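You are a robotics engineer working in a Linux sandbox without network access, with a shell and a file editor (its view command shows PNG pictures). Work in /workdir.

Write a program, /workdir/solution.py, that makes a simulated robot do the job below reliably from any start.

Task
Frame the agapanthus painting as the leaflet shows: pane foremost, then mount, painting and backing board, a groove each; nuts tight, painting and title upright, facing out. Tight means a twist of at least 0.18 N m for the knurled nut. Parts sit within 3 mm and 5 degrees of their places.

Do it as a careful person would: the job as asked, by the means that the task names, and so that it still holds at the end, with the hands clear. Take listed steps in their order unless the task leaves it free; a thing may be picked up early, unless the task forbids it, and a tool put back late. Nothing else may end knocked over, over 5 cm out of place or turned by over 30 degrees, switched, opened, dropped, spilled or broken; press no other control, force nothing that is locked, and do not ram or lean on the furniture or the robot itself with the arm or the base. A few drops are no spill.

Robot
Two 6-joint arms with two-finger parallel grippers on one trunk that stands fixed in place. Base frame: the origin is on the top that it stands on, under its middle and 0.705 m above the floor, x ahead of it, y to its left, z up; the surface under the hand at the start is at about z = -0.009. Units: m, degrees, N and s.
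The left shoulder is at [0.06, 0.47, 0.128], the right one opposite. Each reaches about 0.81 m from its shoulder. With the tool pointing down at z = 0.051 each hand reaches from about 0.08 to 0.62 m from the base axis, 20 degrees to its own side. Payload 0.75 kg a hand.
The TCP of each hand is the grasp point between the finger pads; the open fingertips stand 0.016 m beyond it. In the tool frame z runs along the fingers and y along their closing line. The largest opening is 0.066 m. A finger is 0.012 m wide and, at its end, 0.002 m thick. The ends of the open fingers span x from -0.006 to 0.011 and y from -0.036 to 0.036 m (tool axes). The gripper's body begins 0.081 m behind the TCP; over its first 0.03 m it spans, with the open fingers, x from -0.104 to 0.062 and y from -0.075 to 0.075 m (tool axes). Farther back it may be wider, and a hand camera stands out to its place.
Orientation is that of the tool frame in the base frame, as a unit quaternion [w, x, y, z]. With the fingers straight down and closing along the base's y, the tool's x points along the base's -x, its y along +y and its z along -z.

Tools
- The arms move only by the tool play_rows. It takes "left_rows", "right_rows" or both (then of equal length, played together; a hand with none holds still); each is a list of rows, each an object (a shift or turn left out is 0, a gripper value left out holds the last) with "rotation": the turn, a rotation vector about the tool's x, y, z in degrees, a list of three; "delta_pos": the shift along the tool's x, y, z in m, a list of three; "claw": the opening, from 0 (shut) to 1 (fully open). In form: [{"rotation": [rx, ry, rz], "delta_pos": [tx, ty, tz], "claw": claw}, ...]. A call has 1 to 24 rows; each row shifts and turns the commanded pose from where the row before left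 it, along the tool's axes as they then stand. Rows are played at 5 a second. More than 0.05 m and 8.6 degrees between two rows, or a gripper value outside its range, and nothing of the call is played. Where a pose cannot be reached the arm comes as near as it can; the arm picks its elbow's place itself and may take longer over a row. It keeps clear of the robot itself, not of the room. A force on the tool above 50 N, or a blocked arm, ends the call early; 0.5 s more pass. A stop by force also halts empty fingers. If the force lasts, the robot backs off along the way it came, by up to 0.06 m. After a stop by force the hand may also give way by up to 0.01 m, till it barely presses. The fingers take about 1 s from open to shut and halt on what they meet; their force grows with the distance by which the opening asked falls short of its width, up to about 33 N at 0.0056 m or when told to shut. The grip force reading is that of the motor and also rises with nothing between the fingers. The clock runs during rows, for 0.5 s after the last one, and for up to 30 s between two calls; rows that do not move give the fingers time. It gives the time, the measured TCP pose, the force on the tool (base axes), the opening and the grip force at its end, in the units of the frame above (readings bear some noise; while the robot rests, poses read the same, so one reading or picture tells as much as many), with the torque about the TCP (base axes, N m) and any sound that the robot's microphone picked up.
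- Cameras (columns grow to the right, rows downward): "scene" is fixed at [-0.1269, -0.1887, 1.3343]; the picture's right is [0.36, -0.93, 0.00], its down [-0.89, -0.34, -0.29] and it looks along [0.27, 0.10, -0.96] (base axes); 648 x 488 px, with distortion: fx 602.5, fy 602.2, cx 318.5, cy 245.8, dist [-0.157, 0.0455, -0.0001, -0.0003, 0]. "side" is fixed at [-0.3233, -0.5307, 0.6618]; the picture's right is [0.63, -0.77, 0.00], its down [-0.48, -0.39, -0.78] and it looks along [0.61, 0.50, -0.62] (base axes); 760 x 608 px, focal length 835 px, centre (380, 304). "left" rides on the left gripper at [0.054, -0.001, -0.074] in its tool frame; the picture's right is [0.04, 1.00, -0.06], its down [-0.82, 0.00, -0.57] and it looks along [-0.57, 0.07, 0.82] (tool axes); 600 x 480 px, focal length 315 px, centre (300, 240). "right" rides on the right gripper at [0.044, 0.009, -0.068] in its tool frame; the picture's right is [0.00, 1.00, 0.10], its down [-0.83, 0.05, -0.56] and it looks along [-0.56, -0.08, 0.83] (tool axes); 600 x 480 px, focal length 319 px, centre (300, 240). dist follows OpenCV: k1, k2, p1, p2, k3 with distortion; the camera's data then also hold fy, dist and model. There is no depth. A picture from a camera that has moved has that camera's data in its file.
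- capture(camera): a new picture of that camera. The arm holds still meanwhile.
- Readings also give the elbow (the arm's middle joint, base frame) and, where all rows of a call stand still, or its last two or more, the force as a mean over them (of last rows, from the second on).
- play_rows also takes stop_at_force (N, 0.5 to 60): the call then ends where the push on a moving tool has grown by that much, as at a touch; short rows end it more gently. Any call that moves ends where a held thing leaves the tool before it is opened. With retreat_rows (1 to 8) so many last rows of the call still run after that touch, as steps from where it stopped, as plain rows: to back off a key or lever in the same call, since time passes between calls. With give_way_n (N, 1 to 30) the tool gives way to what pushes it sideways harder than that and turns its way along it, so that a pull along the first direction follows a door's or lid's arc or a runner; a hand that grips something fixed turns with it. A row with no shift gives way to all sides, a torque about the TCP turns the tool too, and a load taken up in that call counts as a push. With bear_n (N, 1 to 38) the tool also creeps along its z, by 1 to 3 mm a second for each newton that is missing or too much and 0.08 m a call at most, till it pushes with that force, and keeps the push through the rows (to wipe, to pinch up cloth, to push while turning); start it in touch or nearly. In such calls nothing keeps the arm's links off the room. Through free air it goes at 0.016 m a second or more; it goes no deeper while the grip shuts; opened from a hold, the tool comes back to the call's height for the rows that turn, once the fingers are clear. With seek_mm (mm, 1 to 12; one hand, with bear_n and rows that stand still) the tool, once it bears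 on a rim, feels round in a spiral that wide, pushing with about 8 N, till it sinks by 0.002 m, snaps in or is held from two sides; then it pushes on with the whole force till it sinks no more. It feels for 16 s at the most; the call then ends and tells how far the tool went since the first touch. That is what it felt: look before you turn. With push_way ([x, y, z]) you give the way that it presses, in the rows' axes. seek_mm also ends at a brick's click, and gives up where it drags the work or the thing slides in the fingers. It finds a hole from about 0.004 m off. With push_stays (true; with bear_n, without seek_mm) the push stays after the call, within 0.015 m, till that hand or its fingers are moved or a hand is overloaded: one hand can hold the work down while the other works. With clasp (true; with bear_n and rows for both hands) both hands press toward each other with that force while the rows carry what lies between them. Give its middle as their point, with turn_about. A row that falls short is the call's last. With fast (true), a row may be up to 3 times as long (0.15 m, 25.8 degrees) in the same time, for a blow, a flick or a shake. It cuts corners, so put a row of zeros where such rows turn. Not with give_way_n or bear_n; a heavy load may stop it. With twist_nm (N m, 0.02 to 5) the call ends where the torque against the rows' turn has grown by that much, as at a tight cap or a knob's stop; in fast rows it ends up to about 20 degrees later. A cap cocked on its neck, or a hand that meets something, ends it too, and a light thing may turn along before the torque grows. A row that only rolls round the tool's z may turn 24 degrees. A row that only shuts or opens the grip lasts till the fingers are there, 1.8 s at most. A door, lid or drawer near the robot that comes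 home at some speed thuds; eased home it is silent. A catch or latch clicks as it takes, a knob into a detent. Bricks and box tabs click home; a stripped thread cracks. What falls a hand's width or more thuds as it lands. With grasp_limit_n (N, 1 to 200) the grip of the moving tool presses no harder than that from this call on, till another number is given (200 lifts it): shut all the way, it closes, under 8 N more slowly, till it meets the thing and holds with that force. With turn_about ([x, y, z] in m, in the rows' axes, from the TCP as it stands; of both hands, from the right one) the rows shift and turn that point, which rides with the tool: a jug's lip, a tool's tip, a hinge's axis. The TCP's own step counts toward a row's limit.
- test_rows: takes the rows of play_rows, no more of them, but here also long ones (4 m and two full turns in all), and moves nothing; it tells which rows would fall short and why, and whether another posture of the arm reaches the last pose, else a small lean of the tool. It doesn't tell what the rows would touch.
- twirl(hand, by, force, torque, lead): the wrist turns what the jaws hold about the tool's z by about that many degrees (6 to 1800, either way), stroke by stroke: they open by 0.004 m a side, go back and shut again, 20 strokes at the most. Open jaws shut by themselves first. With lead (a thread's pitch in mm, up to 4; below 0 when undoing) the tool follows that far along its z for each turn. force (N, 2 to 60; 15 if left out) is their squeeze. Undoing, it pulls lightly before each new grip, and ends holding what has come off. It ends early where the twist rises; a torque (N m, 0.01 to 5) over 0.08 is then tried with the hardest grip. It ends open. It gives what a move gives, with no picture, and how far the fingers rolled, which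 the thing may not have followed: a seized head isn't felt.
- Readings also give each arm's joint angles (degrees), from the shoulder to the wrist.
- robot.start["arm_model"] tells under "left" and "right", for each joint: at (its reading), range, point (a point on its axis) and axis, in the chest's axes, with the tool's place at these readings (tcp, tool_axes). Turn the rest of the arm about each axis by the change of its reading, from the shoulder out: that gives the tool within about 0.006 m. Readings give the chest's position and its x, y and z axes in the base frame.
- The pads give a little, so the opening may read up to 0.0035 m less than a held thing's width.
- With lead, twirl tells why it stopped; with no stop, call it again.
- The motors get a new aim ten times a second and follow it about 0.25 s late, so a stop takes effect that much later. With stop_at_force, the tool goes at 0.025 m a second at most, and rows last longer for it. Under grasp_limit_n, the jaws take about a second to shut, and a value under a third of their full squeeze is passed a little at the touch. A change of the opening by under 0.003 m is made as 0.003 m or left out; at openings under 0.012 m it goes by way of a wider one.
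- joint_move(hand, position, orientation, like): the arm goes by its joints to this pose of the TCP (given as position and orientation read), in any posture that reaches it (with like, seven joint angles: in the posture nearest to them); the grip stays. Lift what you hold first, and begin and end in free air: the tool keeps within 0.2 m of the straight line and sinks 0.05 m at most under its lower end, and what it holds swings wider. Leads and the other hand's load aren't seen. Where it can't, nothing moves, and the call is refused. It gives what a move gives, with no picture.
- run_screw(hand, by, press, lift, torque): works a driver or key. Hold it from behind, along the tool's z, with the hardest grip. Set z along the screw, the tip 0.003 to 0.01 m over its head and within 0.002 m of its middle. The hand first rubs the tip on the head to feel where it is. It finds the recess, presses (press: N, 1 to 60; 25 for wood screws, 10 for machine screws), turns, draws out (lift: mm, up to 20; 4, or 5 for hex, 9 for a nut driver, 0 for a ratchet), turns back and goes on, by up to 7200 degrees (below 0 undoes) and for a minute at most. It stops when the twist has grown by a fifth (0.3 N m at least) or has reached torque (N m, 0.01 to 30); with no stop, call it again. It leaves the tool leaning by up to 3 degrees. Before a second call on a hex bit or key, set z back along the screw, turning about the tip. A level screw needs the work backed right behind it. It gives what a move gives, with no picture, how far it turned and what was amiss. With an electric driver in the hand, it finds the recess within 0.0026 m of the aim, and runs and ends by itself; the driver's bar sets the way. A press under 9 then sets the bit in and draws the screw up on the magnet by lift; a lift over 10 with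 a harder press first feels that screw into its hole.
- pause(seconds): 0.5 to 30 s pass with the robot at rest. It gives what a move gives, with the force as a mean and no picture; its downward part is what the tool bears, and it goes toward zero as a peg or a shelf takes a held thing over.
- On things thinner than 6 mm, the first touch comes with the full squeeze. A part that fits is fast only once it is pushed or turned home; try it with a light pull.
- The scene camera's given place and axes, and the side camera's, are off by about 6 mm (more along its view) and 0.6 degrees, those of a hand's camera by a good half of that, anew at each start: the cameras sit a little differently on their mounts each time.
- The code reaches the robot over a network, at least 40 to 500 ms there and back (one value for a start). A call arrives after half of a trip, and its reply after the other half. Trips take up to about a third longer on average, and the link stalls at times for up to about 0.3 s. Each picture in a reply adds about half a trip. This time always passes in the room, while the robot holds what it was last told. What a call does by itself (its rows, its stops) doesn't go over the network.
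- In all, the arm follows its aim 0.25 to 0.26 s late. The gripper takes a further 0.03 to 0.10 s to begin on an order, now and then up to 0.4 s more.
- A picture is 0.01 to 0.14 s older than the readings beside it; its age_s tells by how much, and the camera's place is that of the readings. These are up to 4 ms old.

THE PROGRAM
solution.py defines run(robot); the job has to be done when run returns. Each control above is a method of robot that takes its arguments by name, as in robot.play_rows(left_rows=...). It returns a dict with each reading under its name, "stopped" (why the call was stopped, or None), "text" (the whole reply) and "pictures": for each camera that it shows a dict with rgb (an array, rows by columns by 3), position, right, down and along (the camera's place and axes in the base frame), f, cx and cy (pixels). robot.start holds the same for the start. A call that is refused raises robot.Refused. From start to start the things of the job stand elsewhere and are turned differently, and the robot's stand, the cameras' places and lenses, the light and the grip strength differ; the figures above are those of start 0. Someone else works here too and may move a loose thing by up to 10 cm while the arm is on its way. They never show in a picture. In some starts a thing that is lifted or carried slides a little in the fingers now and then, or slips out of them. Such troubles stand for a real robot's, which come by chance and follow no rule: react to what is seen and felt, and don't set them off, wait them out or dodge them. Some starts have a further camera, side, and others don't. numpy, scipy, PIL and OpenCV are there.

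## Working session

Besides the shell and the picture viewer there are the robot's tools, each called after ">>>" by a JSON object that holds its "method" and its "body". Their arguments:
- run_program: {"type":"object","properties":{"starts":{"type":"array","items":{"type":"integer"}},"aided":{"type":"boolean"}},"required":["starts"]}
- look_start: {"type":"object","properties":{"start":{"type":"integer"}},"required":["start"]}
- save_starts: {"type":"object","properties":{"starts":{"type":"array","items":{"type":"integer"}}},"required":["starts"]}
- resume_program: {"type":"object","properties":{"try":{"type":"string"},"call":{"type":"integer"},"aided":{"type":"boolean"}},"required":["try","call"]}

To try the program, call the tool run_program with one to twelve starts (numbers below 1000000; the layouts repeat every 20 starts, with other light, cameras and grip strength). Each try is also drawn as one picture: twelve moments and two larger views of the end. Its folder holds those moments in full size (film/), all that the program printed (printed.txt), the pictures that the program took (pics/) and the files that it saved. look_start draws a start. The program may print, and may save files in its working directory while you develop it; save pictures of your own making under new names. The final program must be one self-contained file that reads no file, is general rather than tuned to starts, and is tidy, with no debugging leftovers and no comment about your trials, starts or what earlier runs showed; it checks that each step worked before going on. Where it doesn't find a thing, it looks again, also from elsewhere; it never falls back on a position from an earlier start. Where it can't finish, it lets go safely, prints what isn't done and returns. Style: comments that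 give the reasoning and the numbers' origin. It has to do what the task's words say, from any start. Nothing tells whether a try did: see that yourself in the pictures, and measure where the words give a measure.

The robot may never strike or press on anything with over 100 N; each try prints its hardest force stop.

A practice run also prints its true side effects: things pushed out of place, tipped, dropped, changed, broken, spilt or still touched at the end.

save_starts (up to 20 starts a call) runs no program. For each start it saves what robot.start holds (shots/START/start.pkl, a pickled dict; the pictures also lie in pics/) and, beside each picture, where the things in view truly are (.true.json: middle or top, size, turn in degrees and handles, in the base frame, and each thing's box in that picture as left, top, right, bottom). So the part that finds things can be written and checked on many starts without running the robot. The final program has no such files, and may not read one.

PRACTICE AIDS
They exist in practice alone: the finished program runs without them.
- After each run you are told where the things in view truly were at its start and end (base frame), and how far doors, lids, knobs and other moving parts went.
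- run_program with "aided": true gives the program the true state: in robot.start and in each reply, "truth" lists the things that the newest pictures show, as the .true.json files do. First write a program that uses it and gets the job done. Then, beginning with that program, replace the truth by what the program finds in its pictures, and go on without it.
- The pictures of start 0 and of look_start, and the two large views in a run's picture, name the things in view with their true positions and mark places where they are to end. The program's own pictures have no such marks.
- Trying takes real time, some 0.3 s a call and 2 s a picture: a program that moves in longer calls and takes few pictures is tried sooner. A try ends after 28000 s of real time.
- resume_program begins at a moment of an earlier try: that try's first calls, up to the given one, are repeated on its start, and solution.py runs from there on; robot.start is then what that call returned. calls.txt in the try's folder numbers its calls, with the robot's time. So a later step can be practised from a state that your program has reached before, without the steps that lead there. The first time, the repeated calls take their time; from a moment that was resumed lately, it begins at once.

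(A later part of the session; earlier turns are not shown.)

```bash
cd /workdir && cat src/c_*.py src/d_*.py
```

```text
# ------------------------------------------------------------------------------- estimate

def spread(shifts_mm, turns_deg):
    """Standard deviations for a pose; one number stands for all three axes."""
    return np.r_[np.broadcast_to(shifts_mm, 3) * MM, np.broadcast_to(turns_deg, 3) * DEG]


class Estimate:
    """An extended Kalman filter. Its models are functions of the state that take whole
    arrays of states, so one call gives all the derivatives."""

    PROBE = 1e-3            # standard deviations, for the derivatives

    def __init__(self):
        self.x, self.cov = np.zeros(0), np.zeros((0, 0))
        self.size_slot = self.unknowns([0.05, 0.08])

    def unknowns(self, deviations):
        slot = slice(len(self.x), len(self.x) + len(deviations))
        self.x = np.pad(self.x, (0, len(deviations)))
        self.cov = np.pad(self.cov, (0, len(deviations)))
        self.cov[slot, slot] = np.diag(np.square(deviations))
        return slot

    def size(self, x=None):
        """The kit's scale along X, Y and Z."""
        return 1 + (self.x if x is None else x)[..., self.size_slot][..., [0, 0, 1]]

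    def scaled(self, point_mm, x=None):
        """The shift to a point of the parts' tables, at the kit's true size."""
        point = self.size(x) * point_mm * MM
        return from_vector(np.concatenate([point, 0 * point], -1))

    def snapshot(self):
        return self.x.copy(), self.cov.copy()

    def restore(self, snapshot):
        self.x, self.cov = snapshot[0].copy(), snapshot[1].copy()

    def slopes(self, model):
        """A square root of the covariance, and the model's change along each of its columns."""
        values, vectors = np.linalg.eigh(self.cov)
        root = vectors * np.sqrt(np.maximum(values, 0))
        outputs = model(self.x + self.PROBE * np.vstack([0 * self.x, root.T]))
        return root, (outputs[1:] - outputs[0]).reshape(len(root), -1).T / self.PROBE

    def modes(self, model, count):
        """The ways of changing the state by one deviation that change the model most."""
        root, slopes = self.slopes(model)
        ways = np.linalg.eigh(slopes.T @ slopes)[1][:, ::-1][:, :count]
        return root @ ways, slopes @ ways

    def absorb(self, modes, step, information):
        """Move by step along the modes, about which that much has been learnt."""
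        unit = np.eye(len(step))
        self.x = self.x + modes @ step
        self.cov = self.cov - modes @ (unit - inv(unit + information)) @ modes.T

    def constrain(self, model, deviations):
        """Take in that the model's outputs are zero, within the given deviations."""
        modes, slopes = self.modes(lambda x: model(x) / deviations, len(deviations))
        information, step = slopes.T @ slopes, np.zeros(len(deviations))
        for _ in range(3):
            miss = slopes @ step - model(self.x + modes @ step) / deviations
            step = np.linalg.solve(np.eye(len(step)) + information, slopes.T @ miss)
        self.absorb(modes, step, information)

    def fade(self, slot, kept, deviations):
        """Let these unknowns drift back toward their first spread; kept is the share that stays."""
        self.x[slot] *= kept
        self.cov[slot] *= kept
        self.cov[:, slot] *= kept
        self.cov[slot, slot] += (1 - kept ** 2) * np.diag(np.square(deviations))


class Body:
    """Anything with an uncertain pose. It rides on its parent: the table, a part or a hand."""

    def __init__(self, estimate, parent=None, base=None, deviations=(0,) * 6):
        self.estimate, self.parent = estimate, parent
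        self.base = np.eye(4) if base is None else base
        self.slot, self.slack, self.pivot = estimate.unknowns(deviations), deviations, np.eye(4)

    def on_parent(self, x=None):
        return self.base @ from_vector((self.estimate.x if x is None else x)[..., self.slot])

    def pose(self, x=None):
        return self.parent.pose(x) @ self.on_parent(x) if self.parent else self.on_parent(x)

    def put(self, parent, slack, where=None, pivot=np.eye(4)):
        """Ride on parent from now on, at where(state) or else where the body is now.

        slack tells how far it may be off that place, and how far it may slip later on.
        """
        estimate, where = self.estimate, where or self.pose

        def relative(x):
            return inv(parent.pose(x)) @ where(x)

        base = relative(estimate.x)
        root, slopes = estimate.slopes(lambda x: to_vector(inv(base) @ relative(x)))
        root[self.slot] = slopes
        estimate.x[self.slot], estimate.cov = 0, root @ root.T
        self.parent, self.base, self.slack, self.pivot = parent, base, slack, pivot
        self.loosen(slack)

    def loosen(self, deviations):
        """Allow for a chance move along and about the axes of the body's pivot."""
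        axes = self.pivot[:3, :3]
        lever = np.kron(np.eye(2), axes)
        lever[:3, 3:] = np.cross(self.pivot[:3, 3], axes.T).T
        self.estimate.cov[self.slot, self.slot] += lever @ np.diag(np.square(deviations)) @ lever.T


class Thing(Body):
    """A part of the kit, or a stand. It has no parent while its place is not known."""

    def __init__(self, estimate, name):
        super().__init__(estimate)
        self.name, self.shape = name, SHAPES[name]
        self.home = None        # the seat where it can be put back
        self.turned = 0.0       # how far it has been screwed on

    def stretched(self, x=None):
        """Takes the points of its shape to the base frame."""
        size = self.estimate.size(x)
        return self.pose(x) * np.concatenate([size, np.ones_like(size[..., :1])], -1)[..., None, :]

    def at(self, *point_mm, x=None):
        """The pose, with this thing's axes, of a point of the parts' tables."""
        return self.pose(x) @ self.estimate.scaled(point_mm, x)

    def middle(self):
        return carry(self.stretched(), (self.shape.low + self.shape.high) / 2)


# --------------------------------------------------------------------------------- vision

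TO_LUMA_CHROMA = np.array([[0.3, 0.59, 0.11], [0.7, -0.59, -0.11], [-0.3, -0.59, 0.89]])
TO_YELLOWNESS = np.array([[20, 50, -70], [-30, 30, 0], [4, 4, 0]])
DIRECTIONS = 8              # classes of edge direction in the coarse search
MARK_SPACING = 7            # px between the samples along an edge
GOOD_FIT = 0.55             # a right fit finds some 85 % of its edges, a wrong one under 40 %


def camera_pose(data):
    axes = Rotation.from_matrix(np.c_[data['right'], data['down'], data['along']])
    return from_vector(np.r_[data['position'], axes.as_rotvec()])


def gradient(image):
    smooth = cv2.GaussianBlur(image.astype('f'), (0, 0), 0.7)
    return [cv2.Scharr(smooth, -1, 1 - axis, axis, scale=1 / 32) for axis in (X, Y)]


def ray_hits(eye, points, boxes, reach=1.0, skin=0.2 * MM):
    """Whether the rays from eye toward the points enter a box before reach times their length."""
    way = points - eye
    way = np.where(np.abs(way) < 1e-12, 1e-12, way)[:, None]
    first, second = (boxes[:, 0] + skin - eye) / way, (boxes[:, 1] - skin - eye) / way
    enter, leave = np.minimum(first, second).max(2), np.maximum(first, second).min(2)
    return ((enter < leave) & (enter < reach) & (leave > 0)).any(1)


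def best_step(score, slopes, widths, draws):
    """Cross-entropy search along whitened modes, while the score is blurred less and less."""
    random = np.random.default_rng(0)
    count = slopes.shape[-1]
    steps = random.normal(size=(draws, count)) * random.uniform(0.2, 1.5, (draws, 1))
    metric = slopes.T @ slopes / len(slopes)
    for width in widths:
        best = steps[np.argsort(0.5 * (steps ** 2).sum(1) - score(steps, width))[:25]]
        scatter = np.linalg.cholesky(inv(metric / (0.4 * width) ** 2 + 3 * np.eye(count)))
        steps = np.repeat(best, 30, 0)
        steps = np.vstack([best, steps + random.normal(size=steps.shape) @ scatter.T])
    return best[0]


class Marks:
    """Sample points on those edges of a thing that a picture should show."""

    def __init__(self, picture, thing, others=()):
        view = picture.view(thing)
        back = inv(view)
        edges = thing.shape.edges_from(back[:3, 3])
        rays = carry(view, edges)
        rays /= norm(rays, axis=2, keepdims=True)
        lengths = picture.focal[X] * norm(rays[:, 0] - rays[:, 1], axis=1)
        spacing = MARK_SPACING * (2 if thing.shape.clear else 1)    # faint edges: average more
        counts = np.where(lengths > 1.4, np.clip(np.round(lengths / spacing - 0.3), 1, 24), 0)
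        edge = np.repeat(np.arange(len(edges)), counts.astype(int))
        place = np.concatenate([(np.arange(count) + 0.7) / (count + 0.4) for count in counts])
        along = edges[edge, 1] - edges[edge, 0]
        points = edges[edge, 0] + place[:, None] * along
        seen = carry(view, points)
        pixels = picture.project(seen)
        tangents = picture.project(carry(view, points + 1e-3 * along)) - pixels
        spans = norm(tangents, axis=1) + 1e-12
        tangents /= spans[:, None]
        normals = np.c_[-tangents[:, Y], tangents[:, X]]
        metres = seen[:, Z] / picture.focal[X]

        def on_thing(offset):
            beside = seen + np.pad(normals, ((0, 0), (0, 1))) * offset * metres[:, None]
            return ray_hits(back[:3, 3], carry(back, beside), thing.shape.boxes, np.inf, 0)

        keep = picture.shows(seen)
        weights = np.ones(len(points))
        if thing.shape is not NUT:
            keep &= ~ray_hits(back[:3, 3], points, thing.shape.boxes)
            # A crease may not show at all, and close to the outline it would be taken for that.
            crease = on_thing(0.2) & on_thing(-0.2)
            keep &= ~crease | (on_thing(2.5) & on_thing(-2.5))
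            weights[crease] = 0.5
        for other in others:
            if other is not thing and not other.shape.clear:
                into = inv(picture.view(other))
                keep &= ~ray_hits(into[:3, 3], carry(into, seen), other.shape.boxes)
        self.picture, self.thing, self.count = picture, thing, int(keep.sum())
        self.points, self.pixels, self.weights = points[keep], pixels[keep], weights[keep]
        self.tangents, self.normals, self.metres = tangents[keep], normals[keep], metres[keep]
        self.spans = np.minimum(spans * 1e3 / counts[edge], spacing)[keep]
        # A third of a pixel of noise and 0.2 mm of error in the shape; the marks of one edge
        # share their error, so that they count as three at most.
        self.noise = np.hypot(0.35, 0.2 * MM / self.metres) * (1.4 if thing.shape is NUT else 1)
        self.share = 1 / (1 + np.bincount(edge[keep], minlength=len(edges))[edge[keep]] / 3)
        middle = picture.project(carry(view, (thing.shape.low + thing.shape.high) / 2))
        outward = np.sign(((self.pixels - middle) * self.normals).sum(1))
        self.bleed = outward * (0.7 if thing.shape is NUT else 0)
        angles = np.arctan2(self.normals[:, Y], self.normals[:, X])
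        self.directions = np.round(angles * DIRECTIONS / np.pi).astype(int) % DIRECTIONS

    def pixels_at(self, x):
        return self.picture.project(carry(self.picture.view(self.thing, x), self.points))

    def offsets(self, x):
        """How far the marks move along their normals with the state x."""
        return ((self.pixels_at(x) - self.pixels) * self.normals).sum(-1)

    def crossings(self, reach):
        """Where edges cross each mark's normal (px from the mark), and how strong they are."""
        offsets, shape = np.arange(-reach, reach + 0.1, 0.5), self.thing.shape
        places = np.linspace(-0.4, 0.4, 7 if shape.clear else 3)
        slopes = self.picture.brass_gradient if shape is NUT else self.picture.gradient
        across = 0
        for place in places:
            start = self.pixels + place * self.spans[:, None] * self.tangents
            grid = (start[:, None] + offsets[:, None] * self.normals[:, None]).astype('f')
            for axis in (X, Y):
                across = across + (cv2.remap(slopes[axis], grid, None, cv2.INTER_CUBIC)
                                   * self.normals[:, axis, None, None])
        # In units of the faintest edge that counts, in grey levels a pixel.
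        size = norm(across, axis=2) / len(places) / (1.0 if shape.clear else 2.0)
        before, here, after = size[:, :-4], size[:, 2:-2], size[:, 4:]
        bulge = 2 * here - before - after
        peak = (here >= size[:, 1:-3]) & (here > size[:, 3:-1]) & (here > 1) & (bulge > 0)
        refined = offsets[2:-2] + np.clip((after - before) / np.maximum(2 * bulge, 1e-6), -0.5, 0.5)
        return refined, np.where(peak, np.minimum(here, 7), 0)


def joined(all_marks, *names):
    return [np.concatenate([getattr(marks, name) for marks in all_marks]) for name in names]


class Picture:
    """One camera's picture, with what the robot itself hides in it."""

    def __init__(self, data, camera, robot_balls):
        self.rgb, self.camera = np.asarray(data['rgb']), camera
        self.focal = np.array([data['f'], data.get('fy', data['f'])])
        self.centre = np.array([data['cx'], data['cy']]) - 0.5      # pixel middles are whole
        self.distortion = data.get('dist')
        self.extent = np.array(self.rgb.shape[1::-1])
        self.gradient = gradient(self.rgb @ TO_LUMA_CHROMA.T)
        # Brass is told by its hue alone, which neither its glitter nor its shadow changes.
        self.brass_gradient = gradient(np.log(self.rgb + 12.0) @ TO_YELLOWNESS.T)
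        self.edge_distances = None
        self.robot_depth = np.full(self.rgb.shape[:2], np.inf, 'f')
        centres, radii = carry(inv(camera.pose()), robot_balls[0]), robot_balls[1] + 1.5 * MM
        for index in np.argsort(-centres[:, Z]):
            centre, radius = centres[index], radii[index]
            if centre[Z] > max(radius, 0.45 * norm(centre)):
                size = int(self.focal[X] * radius * norm(centre) / centre[Z] ** 2) + 2
                middle = tuple(int(value) for value in self.project(centre))
                cv2.circle(self.robot_depth, middle, size, float(centre[Z] - radius), -1)
        # The balls are larger than the robot, which is dark grey: what is not, lies beside it.
        logs = np.log(cv2.GaussianBlur(self.rgb.astype('f'), (0, 0), 0.8) + 12)
        covered = np.isfinite(self.robot_depth)
        logs -= np.median(logs[covered | ~covered.any()], axis=0)
        light = logs.mean(2)
        grey = (light < 0.7) & (norm(logs - light[..., None], axis=2) < 0.22)
        grey = cv2.morphologyEx(grey.astype('u1'), cv2.MORPH_OPEN, np.ones((2, 2)))
        self.robot_depth[cv2.dilate(grey, np.ones((5, 5))) == 0] = np.inf

    def view(self, thing, x=None):
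        return inv(self.camera.pose(x)) @ thing.stretched(x)

    def project(self, points):
        flat = points[..., :2] / np.maximum(points[..., 2:], 0.01)
        if self.distortion is not None:
            k1, k2, p1, p2, k3 = self.distortion
            square = np.minimum((flat ** 2).sum(-1, keepdims=True), 1.0)
            skew = 2 * (p2 * flat[..., :1] + p1 * flat[..., 1:])
            flat = (flat * (1 + square * (k1 + square * (k2 + square * k3)) + skew)
                    + square * [p2, p1])
        return flat * self.focal + self.centre

    def lookup(self, pixels):
        """Rows and columns for these pixel places, and whether they lie well in the picture."""
        whole = np.round(pixels).astype(int)
        inside = np.clip(whole, 3, self.extent - 4)
        return inside[..., Y], inside[..., X], (inside == whole).all(-1)

    def shows(self, points):
        """Whether points (camera axes) lie in the picture and are not hidden by the robot."""
        rows, columns, inside = self.lookup(self.project(points))
        return inside & (points[..., Z] > 0.03) & (points[..., Z] < self.robot_depth[rows, columns])

    def colours(self, points):
        """The colours at points of the base frame, and whether each point is in view."""
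        seen = carry(inv(self.camera.pose()), points)
        rows, columns, _ = self.lookup(self.project(seen))
        return self.rgb[rows, columns].astype(float), self.shows(seen)

    def nearness(self, pixels, directions, width):
        """From 1 on an edge of the same direction to 0 far off; 0.3 where nothing can be seen."""
        if self.edge_distances is None:
            gx, gy = self.gradient
            xx, yy, xy = (gx * gx).sum(2), (gy * gy).sum(2), (gx * gy).sum(2)
            angle, strength = np.arctan2(2 * xy, xx - yy) / 2, 20 * np.sqrt(xx + yy)
            edges = cv2.Canny((strength * np.cos(angle)).astype('i2'),
                              (strength * np.sin(angle)).astype('i2'), 60, 140, L2gradient=True)
            self.edge_distances = np.array([cv2.distanceTransform(
                ((edges == 0) | (np.cos(2 * (angle - k * np.pi / DIRECTIONS)) < 0.75)).astype('u1'),
                cv2.DIST_L2, 3) for k in range(DIRECTIONS)])
        rows, columns, inside = self.lookup(pixels)
        near = 1 / (1 + (self.edge_distances[directions, rows, columns] / width) ** 2)
        return np.where(inside & np.isinf(self.robot_depth[rows, columns]), near, 0.3)


class Look:
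    """Pictures of one moment. They are fitted together, before the arms move again."""

    def __init__(self, estimate, pictures):
        self.estimate, self.pictures, self.picture = estimate, pictures, pictures[0]
        self.fits = {}          # for each thing, the share of its edges that was found

    def marks(self, things, others):
        all_marks = [Marks(picture, thing, others) for picture in self.pictures for thing in things]
        return [marks for marks in all_marks if marks.count]

    def align(self, things, others):
        """Bring things to within some pixels of their edges, if they may be farther off."""
        all_marks = self.marks(things, others)
        counts = [marks.count for marks in all_marks]
        if sum(counts) < 8:
            return
        some = slice(None, None, 1 + sum(counts) // 400)
        modes, slopes = self.estimate.modes(lambda x: np.concatenate(
            [marks.pixels_at(x) for marks in all_marks], -2)[..., some, :], 8)
        doubt = np.sqrt(2 * (slopes ** 2).sum() / len(slopes))
        if doubt < 7:
            return
        owners = np.repeat([marks.picture for marks in all_marks], counts)[some]
        pixels, directions, weights = (
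            values[some] for values in joined(all_marks, 'pixels', 'directions', 'weights'))

        def score(steps, width):
            moved, total = pixels + (steps @ slopes.T).reshape(len(steps), -1, 2), 0
            for picture in self.pictures:
                own = owners == picture
                total += 2 * picture.nearness(moved[:, own], directions[own], width) @ weights[own]
            return total

        step = best_step(score, slopes, np.geomspace(min(doubt / 2, 10), 1.4, 7), 2500)
        self.estimate.absorb(modes, step, slopes.T @ slopes / len(slopes) / 1.5 ** 2)

    def fit(self, thing, others, least=GOOD_FIT):
        """Fit a thing's edges, take the result in if enough of them are found, and tell so."""
        before = self.estimate.snapshot()
        # From above, little else of the frame shows than the rail and the nuts on it.
        group = [thing] + [other for other in others if other.parent is thing and other.name in LOOSE]
        if not thing.shape.clear:
            self.align(group, others)
        self.fits[thing] = self.refine(self.marks(group, others))
        if not self.confirms(thing, least):
            self.estimate.restore(before)
        return self.confirms(thing, least)

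    def refine(self, all_marks):
        """Move marks onto edges. Gives the share that found one, or None for too few marks."""
        estimate = self.estimate
        if sum(marks.count for marks in all_marks) < 8:
            return None
        worth, share, noise, bleed, metres = joined(all_marks, 'weights', 'share', 'noise',
                                                    'bleed', 'metres')

        def offsets(x):
            return np.concatenate([marks.offsets(x) for marks in all_marks], -1)

        # The last mode changes no state: colour bleeds, so that a nut may look larger than it is.
        modes, slopes = estimate.modes(offsets, 2 + 6 * len(all_marks))
        modes, slopes = np.pad(modes, ((0, 0), (0, 1))), np.c_[slopes, bleed]
        doubt = norm(slopes, axis=1)
        if worth.sum() < min(4 + 2 * doubt.mean(), 14):     # a chance match is too likely
            return None
        reach = np.clip(round(3 * doubt.max()), 7, 30)
        found, strength = np.concatenate([marks.crossings(reach) for marks in all_marks], 1)
        step, index = np.zeros(slopes.shape[1]), np.arange(len(found))

        def score(steps, width):
            # A lone edge on a mark's normal is strong evidence, one among many is weak.
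            blurred = cv2.GaussianBlur(strength, (0, 1), 2 * width)
            odds = np.log(0.3 + 0.7 * blurred / (strength.mean(1, keepdims=True) + 0.1))
            bins = np.round(2 * steps @ slopes.T).astype(int) + odds.shape[1] // 2
            return odds[index, bins.clip(0, odds.shape[1] - 1)] @ (worth * share ** 0.5)

        if doubt.mean() > 0.7:
            step = best_step(score, slopes, np.geomspace(max(doubt.mean() / 2, 1), 0.6, 5), 1500)
        for width in (3, 2.5, 2, 2, 1.7, 1.7):
            window = width * noise
            misses = found - (offsets(estimate.x + modes @ step) + step[-1] * bleed)[:, None]
            nearest = (np.log(strength + 1e-300) - 0.5 * (misses / window[:, None]) ** 2).argmax(1)
            miss = np.where(strength[index, nearest] > 0, misses[index, nearest], 1e3)
            weights = worth * share / (noise * (1 + (miss / window) ** 2)) ** 2
            information = (slopes.T * weights) @ slopes
            step = np.linalg.solve(np.eye(len(step)) + information,
                                   (slopes.T * weights) @ (miss + slopes @ step))
        # From afar, neighbouring edges blur into one, so such a picture is trusted less.
        estimate.absorb(modes, step, information / max(np.median(metres) / MM, 1) ** 3)
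        return np.average(np.abs(miss) < 2 * noise, weights=worth)

    def follow(self, thing, others):
        """Fit a known thing. If that goes badly it may have slipped, so it is tried afresh."""
        before = self.estimate.snapshot()
        self.fit(thing, others)
        first, after = self.fits[thing], self.estimate.snapshot()
        if first is not None and first < 0.85:
            self.estimate.restore(before)
            thing.loosen(thing.slack)
            if not self.fit(thing, others, max(first + 0.12, GOOD_FIT)):
                self.estimate.restore(after)
                self.fits[thing] = first

    def confirms(self, thing, least=GOOD_FIT):
        return (self.fits.get(thing) or 0) >= least
```

```bash
cd /workdir && cat src/e_*.py src/f_*.py
```

```text
# ----------------------------------------------------------------------------------- arms

# Friction and sag: a joint's reading less its command, after it has moved up or down its range,
# and what the shoulder adds to that with the arm stretched out (measured in free moves).
LAG = {1: np.array([-0.15, -0.2, -0.1, -0.12, -0.11, -0.13]) * DEG,
       -1: np.array([0.15, 0.77, 0.8, 0.12, 0.32, 0.18]) * DEG}
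SHOULDER_LAG = {1: 0.55 * DEG, -1: 2.25 * DEG}
SCATTER = np.array([0.1, 0.13, 0.13, 0.2, 0.2, 0.2]) * DEG      # of where a moved joint sticks
TRAVEL_GAP = 25 * MM        # a fast move strays by up to 10 mm and cuts its corners
SHIFT_LIMIT, TURN_LIMIT, ROLL_LIMIT = 0.049, 8.4 * DEG, 23 * DEG    # just inside a row's limits
ROW_SHIFT, ROW_TURN = 0.026, 5 * DEG    # the pace of travel
WOBBLE = spread(0.25, 0.06)             # what the arm's error model leaves unexplained


def loads(q):
    """The weight on shoulder, elbow and wrist, as shares of that with the arm stretched out."""
    fore = np.sin(q[..., 1] + q[..., 2])
    hand = np.sin(q[..., 1] + q[..., 2] + q[..., 4])
    return np.stack([0.6 * np.sin(q[..., 1] + 0.2) + 0.4 * fore, fore, hand], -1)


class Room:
    """Boxes and balls to keep clear of, above the table."""

    def __init__(self, boxes, balls, floor):
        self.boxes = [(inv(pose), np.array(half)) for pose, half in boxes]
        self.balls, self.floor = balls, floor

    def gaps(self, centres, radii, floor=True):
        """The clearance of each of these balls."""
        flat = centres.reshape(-1, 3)
        least = flat[:, Z] - (self.floor if floor else -1)
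        for into, half in self.boxes:
            outside = np.maximum(np.abs(carry(into, flat)) - half, 0)
            least = np.minimum(least, np.sqrt(np.einsum('ij,ij->i', outside, outside)))
        for others, sizes in self.balls:
            squares = (flat ** 2).sum(1)[:, None] - 2 * flat @ others.T + (others ** 2).sum(1)
            least = np.minimum(least, (np.sqrt(np.maximum(squares, 0)) - sizes).min(1))
        return least.reshape(centres.shape[:-1]) - radii

    def hides(self, eye, points):
        """Whether something stands between eye and each of the points."""
        hidden = np.zeros(len(points), bool)
        for into, half in self.boxes:
            hidden |= ray_hits(carry(into, eye), carry(into, points), np.array([[-half, half]]))
        for centres, radii in self.balls:
            ways = points - eye
            shares = np.clip((centres - eye) @ ways.T / (ways ** 2).sum(1), 0, 1)
            apart = norm(eye + shares[..., None] * ways - centres[:, None], axis=2)
            hidden |= (apart < radii[:, None]).any(0)
        return hidden


class Arm:
    """One arm. q holds its joint angles as read; poses are the true ones, as estimated."""

    def __init__(self, bench, side):
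        self.bench, self.side, self.estimate = bench, side, bench.estimate
        start = bench.robot.start
        self.signs = np.where([1, 0, 0, 1, 0, 1], -SIDE[side], 1)
        self.foot = Body(self.estimate, deviations=spread(3, 0.5))
        self.offset_slot = self.estimate.unknowns(np.array([0.4, 0.6, 0.8, 2.2, 1.5, 2.2]) * DEG)
        self.sag_slot = self.estimate.unknowns(np.array([0.3, 0.5, 0.2]) * DEG)
        self.wobble_slot = self.estimate.unknowns(WOBBLE)
        self.q = self.joints_read(start)
        self.read(start)
        mount = inv(tool_at(side, self.q)) @ camera_pose(start['pictures'][side])
        self.camera = Body(self.estimate, self, mount, spread(4, 0.35))
        self.lag = {way: lag.copy() for way, lag in LAG.items()}
        self.lose_command()

    def joints_read(self, reply):
        """The angles are given to 0.1 degrees; the tool's position pins them down further."""
        q = np.delete(reply[self.side + '_joint angles'], 2) * DEG * self.signs
        axes = Rotation.from_quat(np.roll(reply[self.side + '_orientation'], -1))
        given = from_vector(np.r_[reply[self.side + '_position'], axes.as_rotvec()])
        trials = tool_at(self.side, q + 1e-3 * np.vstack([np.zeros(6), np.eye(6)]))
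        misses = to_vector(inv(given) @ trials) / spread(0.1, 0.05)
        slopes = (misses[1:] - misses[0]).T
        return q - 1e-3 * np.linalg.solve(np.eye(6) + slopes.T @ slopes, slopes.T @ misses[0])

    def read(self, reply):
        q = self.joints_read(reply)
        self.estimate.fade(self.wobble_slot, np.exp(-norm(q - self.q) / (30 * DEG)), WOBBLE)
        self.q, self.opening = q, reply[self.side + '_gripper_width']
        self.twist = -tool_at(self.side, q)[:3, Z] @ reply[self.side + '_moment']

    def lose_command(self):
        """After a stop, the robot's next row starts from about where the arm is."""
        self.command, self.command_known = self.q.copy(), False

    def regain_command(self):
        """Rows are relative, so an error in their start would grow with the way. This names
        the start outright, without moving; it is for free air only."""
        if self.command_known:
            return
        self.lag = {way: lag.copy() for way, lag in LAG.items()}
        q = self.q - self.lags(self.q, 0)
        tool = tool_at(self.side, q)
        try:
            reply = self.bench.call(
                'joint_move', hand=self.side, position=tool[:3, 3].tolist(),
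                orientation=np.roll(Rotation.from_matrix(tool[:3, :3]).as_quat(), 1).tolist(),
                like=np.insert(q * self.signs / DEG, 2, 0).tolist())
        except self.bench.robot.Refused:
            return
        if not reply['stopped']:
            self.command, self.command_known = q, True

    # The error model: each joint's zero is off, and three joints give under their load.

    def joint_errors(self, q, x):
        return x[..., self.offset_slot] + (x[..., self.sag_slot] * loads(q)) @ np.eye(6)[[1, 2, 4]]

    def pose_at(self, q, x=None):
        x = self.estimate.x if x is None else x
        return (self.foot.pose(x) @ tool_at(self.side, q + self.joint_errors(q, x))
                @ from_vector(x[..., self.wobble_slot]))

    def pose(self, x=None):
        return self.pose_at(self.q, x)

    def doubt(self):
        """The deviation of the tool's place against the things; it shrinks with every picture."""
        anchor = next(iter(self.bench.known()), self.bench.table)
        slopes = self.estimate.slopes(lambda x: (inv(anchor.pose(x)) @ self.pose(x))[..., :3, 3])[1]
        return min(norm(slopes) / 3 ** 0.5, 10 * MM)

    def joints(self, tool):
        x = self.estimate.x
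        wobble = from_vector(x[self.wobble_slot])
        q = joints_for(self.side, inv(self.foot.pose()) @ tool @ inv(wobble))
        return q - self.joint_errors(q - self.joint_errors(q, x), x)

    # Keeping clear.

    def load(self):
        return next(iter(self.bench.riders(self)), None)

    def tool_balls(self, opening=None, load=None, in_hand=None):
        """Balls that cover the hand and what it holds, now or as given."""
        balls = hand_balls(self.opening if opening is None else opening)
        if opening is None and self.load():
            load, in_hand = self.load(), self.load().on_parent()
        if load:
            size = self.estimate.size()
            edges = np.array(block(*zip(load.shape.low * size, load.shape.high * size)))
            points = np.vstack([np.linspace(a, b, 2 + int(norm(a - b) / 0.02)) for a, b in edges])
            points = np.unique(points, axis=0)
            balls = np.vstack([balls, np.c_[carry(in_hand, points), np.full(len(points), MM)]])
        return balls

    def balls(self, q=None, on_tool=None):
        q = self.q if q is None else q
        centres, radii = arm_balls(self.side, q + self.joint_errors(q, self.estimate.x),
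                                   self.tool_balls() if on_tool is None else on_tool)
        return carry(self.foot.pose(), centres), radii

    def gap(self, q, room, on_tool=None):
        return room.gaps(*self.balls(q, on_tool)).min(-1)

    def route(self, goal):
        """Postures to pass on a clear way to goal, or None: straight, or by one or two detours."""
        room, on_tool = self.bench.room(self), self.tool_balls()
        ends = np.array([self.q, goal])
        end_balls = self.balls(ends, on_tool)
        end_gaps, least_room = room.gaps(*end_balls), min(joint_room(ends).min(), 0) - DEG
        levers = np.array([0.5, 0.5, 0.4, 0.25, 0.25, 0.12])

        def clear(q):
            # At the ends a ball may be closer to things than it should come on the way.
            centres, radii = self.balls(q, on_tool)
            allowed = (end_gaps - 2 * MM + 0.15 * norm(centres[:, None] - end_balls[0], axis=3))
            enough = room.gaps(centres, radii) > np.minimum(TRAVEL_GAP, allowed.min(1))
            return enough.all(1) & (joint_room(q) >= least_room)

        def free(a, b):
            way = np.linspace(a, b, 3 + int(np.abs(a - b) @ levers / 0.02))
            return clear(way[2::5]).all() and clear(way).all()

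        if free(self.q, goal):
            return [goal]
        random = np.random.default_rng(0)
        vias = self.q + random.uniform(-0.2, 1.2, (1200, 1)).clip(0, 1) * (goal - self.q)
        vias += (random.normal([0, -0.7, 0, 0, 0, 0], 1, vias.shape) / levers
                 * random.uniform(0.02, 0.16, (len(vias), 1)))
        vias = vias[clear(vias)]
        vias = vias[norm((vias[:, None] - ends) * levers, axis=2).sum(1).argsort()]
        from_start, to_goal = [], []
        for via in vias[::2]:
            first, second = free(self.q, via), free(via, goal)
            if first and second:
                return [via, goal]
            from_start += [via] * int(first)
            to_goal += [via] * int(second)
        pairs = itertools.product(from_start[:-16:-1], to_goal[:-16:-1])
        return next(([a, b, goal] for a, b in pairs if free(a, b)), None)

    # Moving.

    def lags(self, q, ways):
        """Each joint's lag when it moves up (1) or down (-1); for 0, the middle between them."""
        stretch = loads(q)[..., :1] * np.eye(6)[1]
        return sum((self.lag[way] + SHOULDER_LAG[way] * stretch) * (1 + way * ways) / 2
                   for way in (1, -1))

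    def send(self, commands, opening=None, **options):
        """Play joint commands as rows. Gives why the call was stopped, or None."""
        commands = np.vstack([self.command, commands, commands[-1:], commands[-1:]])  # to rest
        while True:
            tools = tool_at(self.side, commands)
            steps = to_vector(inv(tools[:-1]) @ tools[1:]).round(9)
            turns = np.where(steps[:, :5].any(1), TURN_LIMIT, ROLL_LIMIT)
            long = np.flatnonzero((norm(steps[:, :3], axis=1) > SHIFT_LIMIT)
                                  | (norm(steps[:, 3:], axis=1) > turns))
            if not long.size:
                break
            commands = np.insert(commands, long + 1, (commands[long] + commands[long + 1]) / 2, 0)
        rows = [{'delta_pos': step[:3].tolist(), 'rotation': (step[3:] / DEG).tolist()}
                for step in steps]
        if opening is not None:
            rows[0]['claw'] = min(opening / MAX_OPENING, 1.0)
        for first in range(0, len(rows), 24):
            reply = self.bench.call('play_rows', **{self.side + '_rows': rows[first:first + 24]},
                                    **options)
            if reply['stopped']:
                self.lose_command()
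                return reply['stopped']
        self.command = commands[-1]
        return None

    def follow(self, path, learn=True, **options):
        """Pass through postures, leading each joint by its lag. A joint that is to stay is
        commanded to the middle of its friction band. In free air the lags are learnt anew."""
        path = np.atleast_2d(path)
        steps = np.diff(np.vstack([self.q, path]), axis=0)
        ways = np.sign(steps) * (np.abs(steps) > 1e-5)
        stopped = self.send(path - self.lags(path, ways), **options)
        if learn and not stopped:
            miss = np.clip(self.q - path[-1], -DEG, DEG) * np.abs(ways[-1])
            for way in (1, -1):
                self.lag[way] += np.where(ways[-1] == way, 0.6, 0.2) * miss
        return stopped

    def glide(self, tool, step=12 * MM, **options):
        """Move the tool in a straight line, which the caller has checked."""
        path = self.joints(between(self.pose(), tool, step))
        if joint_room(path).min() < min(joint_room(self.q), 0) - 2.5 * DEG:
            raise Trouble(f'the {self.side} arm does not reach along a straight move')
        return self.follow(path, **options)

    def rise(self, height):
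        """Go straight up, and on by the shoulder alone where the arm's reach ends."""
        pose, path = self.pose(), [self.q]
        heights = np.linspace(0, height, 2 + int(height / (7 * MM)))[1:]
        for q in self.joints(np.array([shift(z=z) @ pose for z in heights])):
            if joint_room(q) < min(joint_room(self.q), 0) - DEG or norm(q - path[-1]) > 20 * DEG:
                q = raised(path[-1], pose[:3, 3], self.side, heights[0])
            path.append(q)
        stopped = self.follow(path[1:], learn=False)
        if stopped:
            raise Trouble(f'the {self.side} arm was stopped while lifting: {stopped}')

    def travel(self, goal, opening=None):
        """Go to a posture through free air."""
        corners = self.route(goal)
        if corners is None:
            raise Trouble(f'the {self.side} arm finds no clear way')
        self.regain_command()
        path = [self.q]
        for corner in corners:
            tools = tool_at(self.side, np.linspace(path[-1], corner, 21))
            steps = to_vector(inv(tools[:-1]) @ tools[1:]) * 20
            count = max(norm(steps[:, :3], axis=1).max() / ROW_SHIFT,
                        norm(steps[:, 3:], axis=1).max() / ROW_TURN,
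                        np.abs(corner - path[-1]).max() / (8 * DEG))
            shares = np.linspace(0, 1, int(count) + 2)[1:]
            shares = np.insert(shares, -1, 1 - shares[0] / 3)       # ease into each corner
            path += list(path[-1] + shares[:, None] * (corner - path[-1]))
        stopped = self.follow(path[1:], opening=opening)
        if stopped:
            raise Trouble(f'the {self.side} arm was stopped on its way: {stopped}')

    def settle(self, goal, tolerance, work=np.eye(4), tries=25):
        """Bring the pose work (on the tool) to goal, within a tolerance in goal's axes.

        Each joint that is moved sticks again some way off, so only the fewest are moved that
        are expected to pay, again and again until the readings are right.
        """
        subsets = [np.array(chosen) for chosen in itertools.product((0, 1), repeat=6)][1:]
        for attempt in range(tries + 1):
            trials = self.pose_at(self.q + 1e-4 * np.vstack([np.zeros(6), np.eye(6)]))
            misses = to_vector(inv(goal) @ trials @ work) / tolerance
            miss, slopes = misses[0], (misses[1:] - misses[0]).T / 1e-4
            if np.abs(miss).max() < 1 + 0.5 * attempt / tries:
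                return True
            if attempt == tries:
                return False
            steps = [-np.linalg.lstsq(slopes * chosen, miss, rcond=1e-9)[0] for chosen in subsets]
            costs = [(((miss + slopes @ step) ** 2 + 0.5 * (slopes * SCATTER) ** 2 @ chosen) ** 2).sum()
                     + 1e3 * (np.abs(miss + slopes @ step).max() > 0.8)
                     for step, chosen in zip(steps, subsets)]
            step = steps[np.argmin(costs)]
            count = 1 + int(np.abs(step).max() / DEG)
            stopped = self.follow(self.q + np.arange(1, count + 1)[:, None] / count * step)
            if stopped:
                raise Trouble(f'the {self.side} arm was stopped while aiming: {stopped}')

    def roll(self, angle):
        """Turn the last joint alone to this angle."""
        path = np.tile(self.q, (2 + int(abs(angle - self.q[5]) / (20 * DEG)), 1))
        path[:, 5] = np.linspace(self.q[5], angle, len(path))
        return self.follow(path[1:], learn=False)

    def grip(self, opening):
        """Move the fingers alone; they have arrived when this returns."""
        rows = {self.side + '_rows': [{'claw': min(opening / MAX_OPENING, 1.0)}, {}, {}]}
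        if self.bench.call('play_rows', **rows)['stopped']:
            self.lose_command()

    def holds(self, width):
        """Whether the fingers stand as on a thing so wide; the pads give, so they read less."""
        width = width * self.estimate.size()[X]
        return max(width - 5 * MM, 0.9 * MM) < self.opening < width + 2.5 * MM


# -------------------------------------------------------------------------------- finding

def within(u, v, half_u, half_v):
    return (np.abs(u) < half_u) & (np.abs(v) < half_v)


def ramp(value, start, end):
    return np.clip((value - start) / (end - start), 0, 1)


class TopView:
    """A picture laid onto the level of the low parts' tops, for finding things by colour.

    Colours are taken relative to the table's, which cancels the light and the camera's cast.
    Cells that are hidden by what is already known count as unseen.
    """

    CELL = 3 * MM

    def __init__(self, bench, picture, height=16 * MM):
        self.table = bench.table.pose()[Z, 3]
        xs, ys = np.arange(-0.07, 0.75, self.CELL), np.arange(-0.6, 0.6, self.CELL)
        self.points = np.stack(np.broadcast_arrays(xs[:, None], ys, self.table + height), -1)
        colours, seen = picture.colours(self.points)
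        known = Room(bench.boxes(), [], self.table)
        seen[seen] = ~known.hides(picture.camera.pose()[:3, 3], self.points[seen])
        logs = np.log(colours + 8)
        red, green, blue = np.moveaxis(logs - np.median(logs[seen | ~seen.any()], axis=0), -1, 0)
        self.seen, self.light = seen, (red + green + blue) / 3
        warmth = np.maximum(red - blue, 1.3 * (red - green))
        self.wood = seen * ramp(warmth, 0.08, 0.18)
        self.blue = seen * ramp(blue - red, 0.3, 0.5)
        self.brass = seen * ramp(green - blue, 0.15, 0.55)
        self.slate = seen * ramp(self.light, -0.3, -0.5) * ramp(warmth, 0.18, 0.08)

    def matches(self, layers, yaws, least, count=3, reach=130):
        """The best places, as poses on the table, of a pattern that scores at least so much.

        A layer is (weight, map, region); a region is a test on a thing's own X and Y in mm.
        """
        span = np.arange(-(reach // 3), reach // 3 + 1) * self.CELL / MM
        x, y = span[:, None], span
        scores = []
        for yaw in yaws:
            u, v = x * np.cos(yaw) + y * np.sin(yaw), y * np.cos(yaw) - x * np.sin(yaw)
            kernels = [region(u, v).astype('f') for _, _, region in layers]
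            scores.append(sum(cv2.filter2D(cells.astype('f'), -1, weight * kernel / kernel.sum(),
                                           borderType=cv2.BORDER_CONSTANT)
                              for (weight, cells, _), kernel in zip(layers, kernels)))
        best, best_yaw, poses = np.max(scores, 0), np.argmax(scores, 0), []
        while len(poses) < count and best.max() >= least:
            cell = np.unravel_index(best.argmax(), best.shape)
            poses.append(shift(*self.points[cell][:2], self.table) @ turn(Z, yaws[best_yaw[cell]]))
            best[norm(self.points - self.points[cell], axis=2) < 0.012] = -1
        return poses

    def candidates(self, thing):
        """Likely poses of a standing thing; the edge fit has the last word."""
        def slab(cells, half_u, half_v, rim=12):
            return [(1, cells, lambda u, v: within(u, v, half_u, half_v)),
                    (-1, cells, lambda u, v: (within(u, v, half_u + rim, half_v + rim)
                                              & ~within(u, v, half_u, half_v)))]

        yaws = np.arange(-180, 0, 4) * DEG      # a half turn, with the front toward the robot
        if thing.name == 'frame':
            return self.matches(slab(self.slate + self.wood, 107, 46) + [
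                (1, self.slate, lambda u, v: within(u, np.abs(v) - 35, 100, 9)),
                (1, self.wood, lambda u, v: within(u, v, 85, 14))], yaws, 1.2, 6)
        if thing.name in RACKS:
            own_half = self.points[..., Y] * SIDE[thing.name.split()[0]] > -0.04
            return self.matches(slab((self.wood + self.blue) * own_half, 85, 59), yaws, 0.35, 12)
        if thing.name == 'holder':
            return self.matches(slab(self.wood, 44, 12, 8), yaws, 0.4, 5)
        if thing.name == 'rail':
            return self.matches(slab(self.wood, 90, 18), yaws, 0.4, 6)
        return self.matches([(1, self.brass, lambda u, v: np.hypot(u, v) < 12),
                             (-1, self.brass, lambda u, v: np.abs(np.hypot(u, v) - 21) < 4)],
                            [0], 0.25, 6, 30)

    def leaflet(self):
        """The pose of the leaflet's lower edge, or None: 0.4 m of bright paper that rises from
        its shadow on the table, with a dark panel printed above its right half."""
        ahead, behind = np.roll(self.light, 1, 0), np.roll(self.light, -1, 0)
        bare = np.roll(self.seen & (self.wood < 0.5) & (self.light > -0.45), 3, 0)
        step = ramp(behind - ahead, 0.03, 0.15) * (behind > -0.2) * bare
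        found = self.matches([(1, step, lambda u, v: within(u, v, 200, 3)),
                              (0.5, self.seen & (self.light < -0.4),
                               lambda u, v: within(u - 100, v - 50, 75, 25))],
                             np.arange(-125, -55) * DEG, 0.55, 1, 230)
        return found[0] if found else None
```

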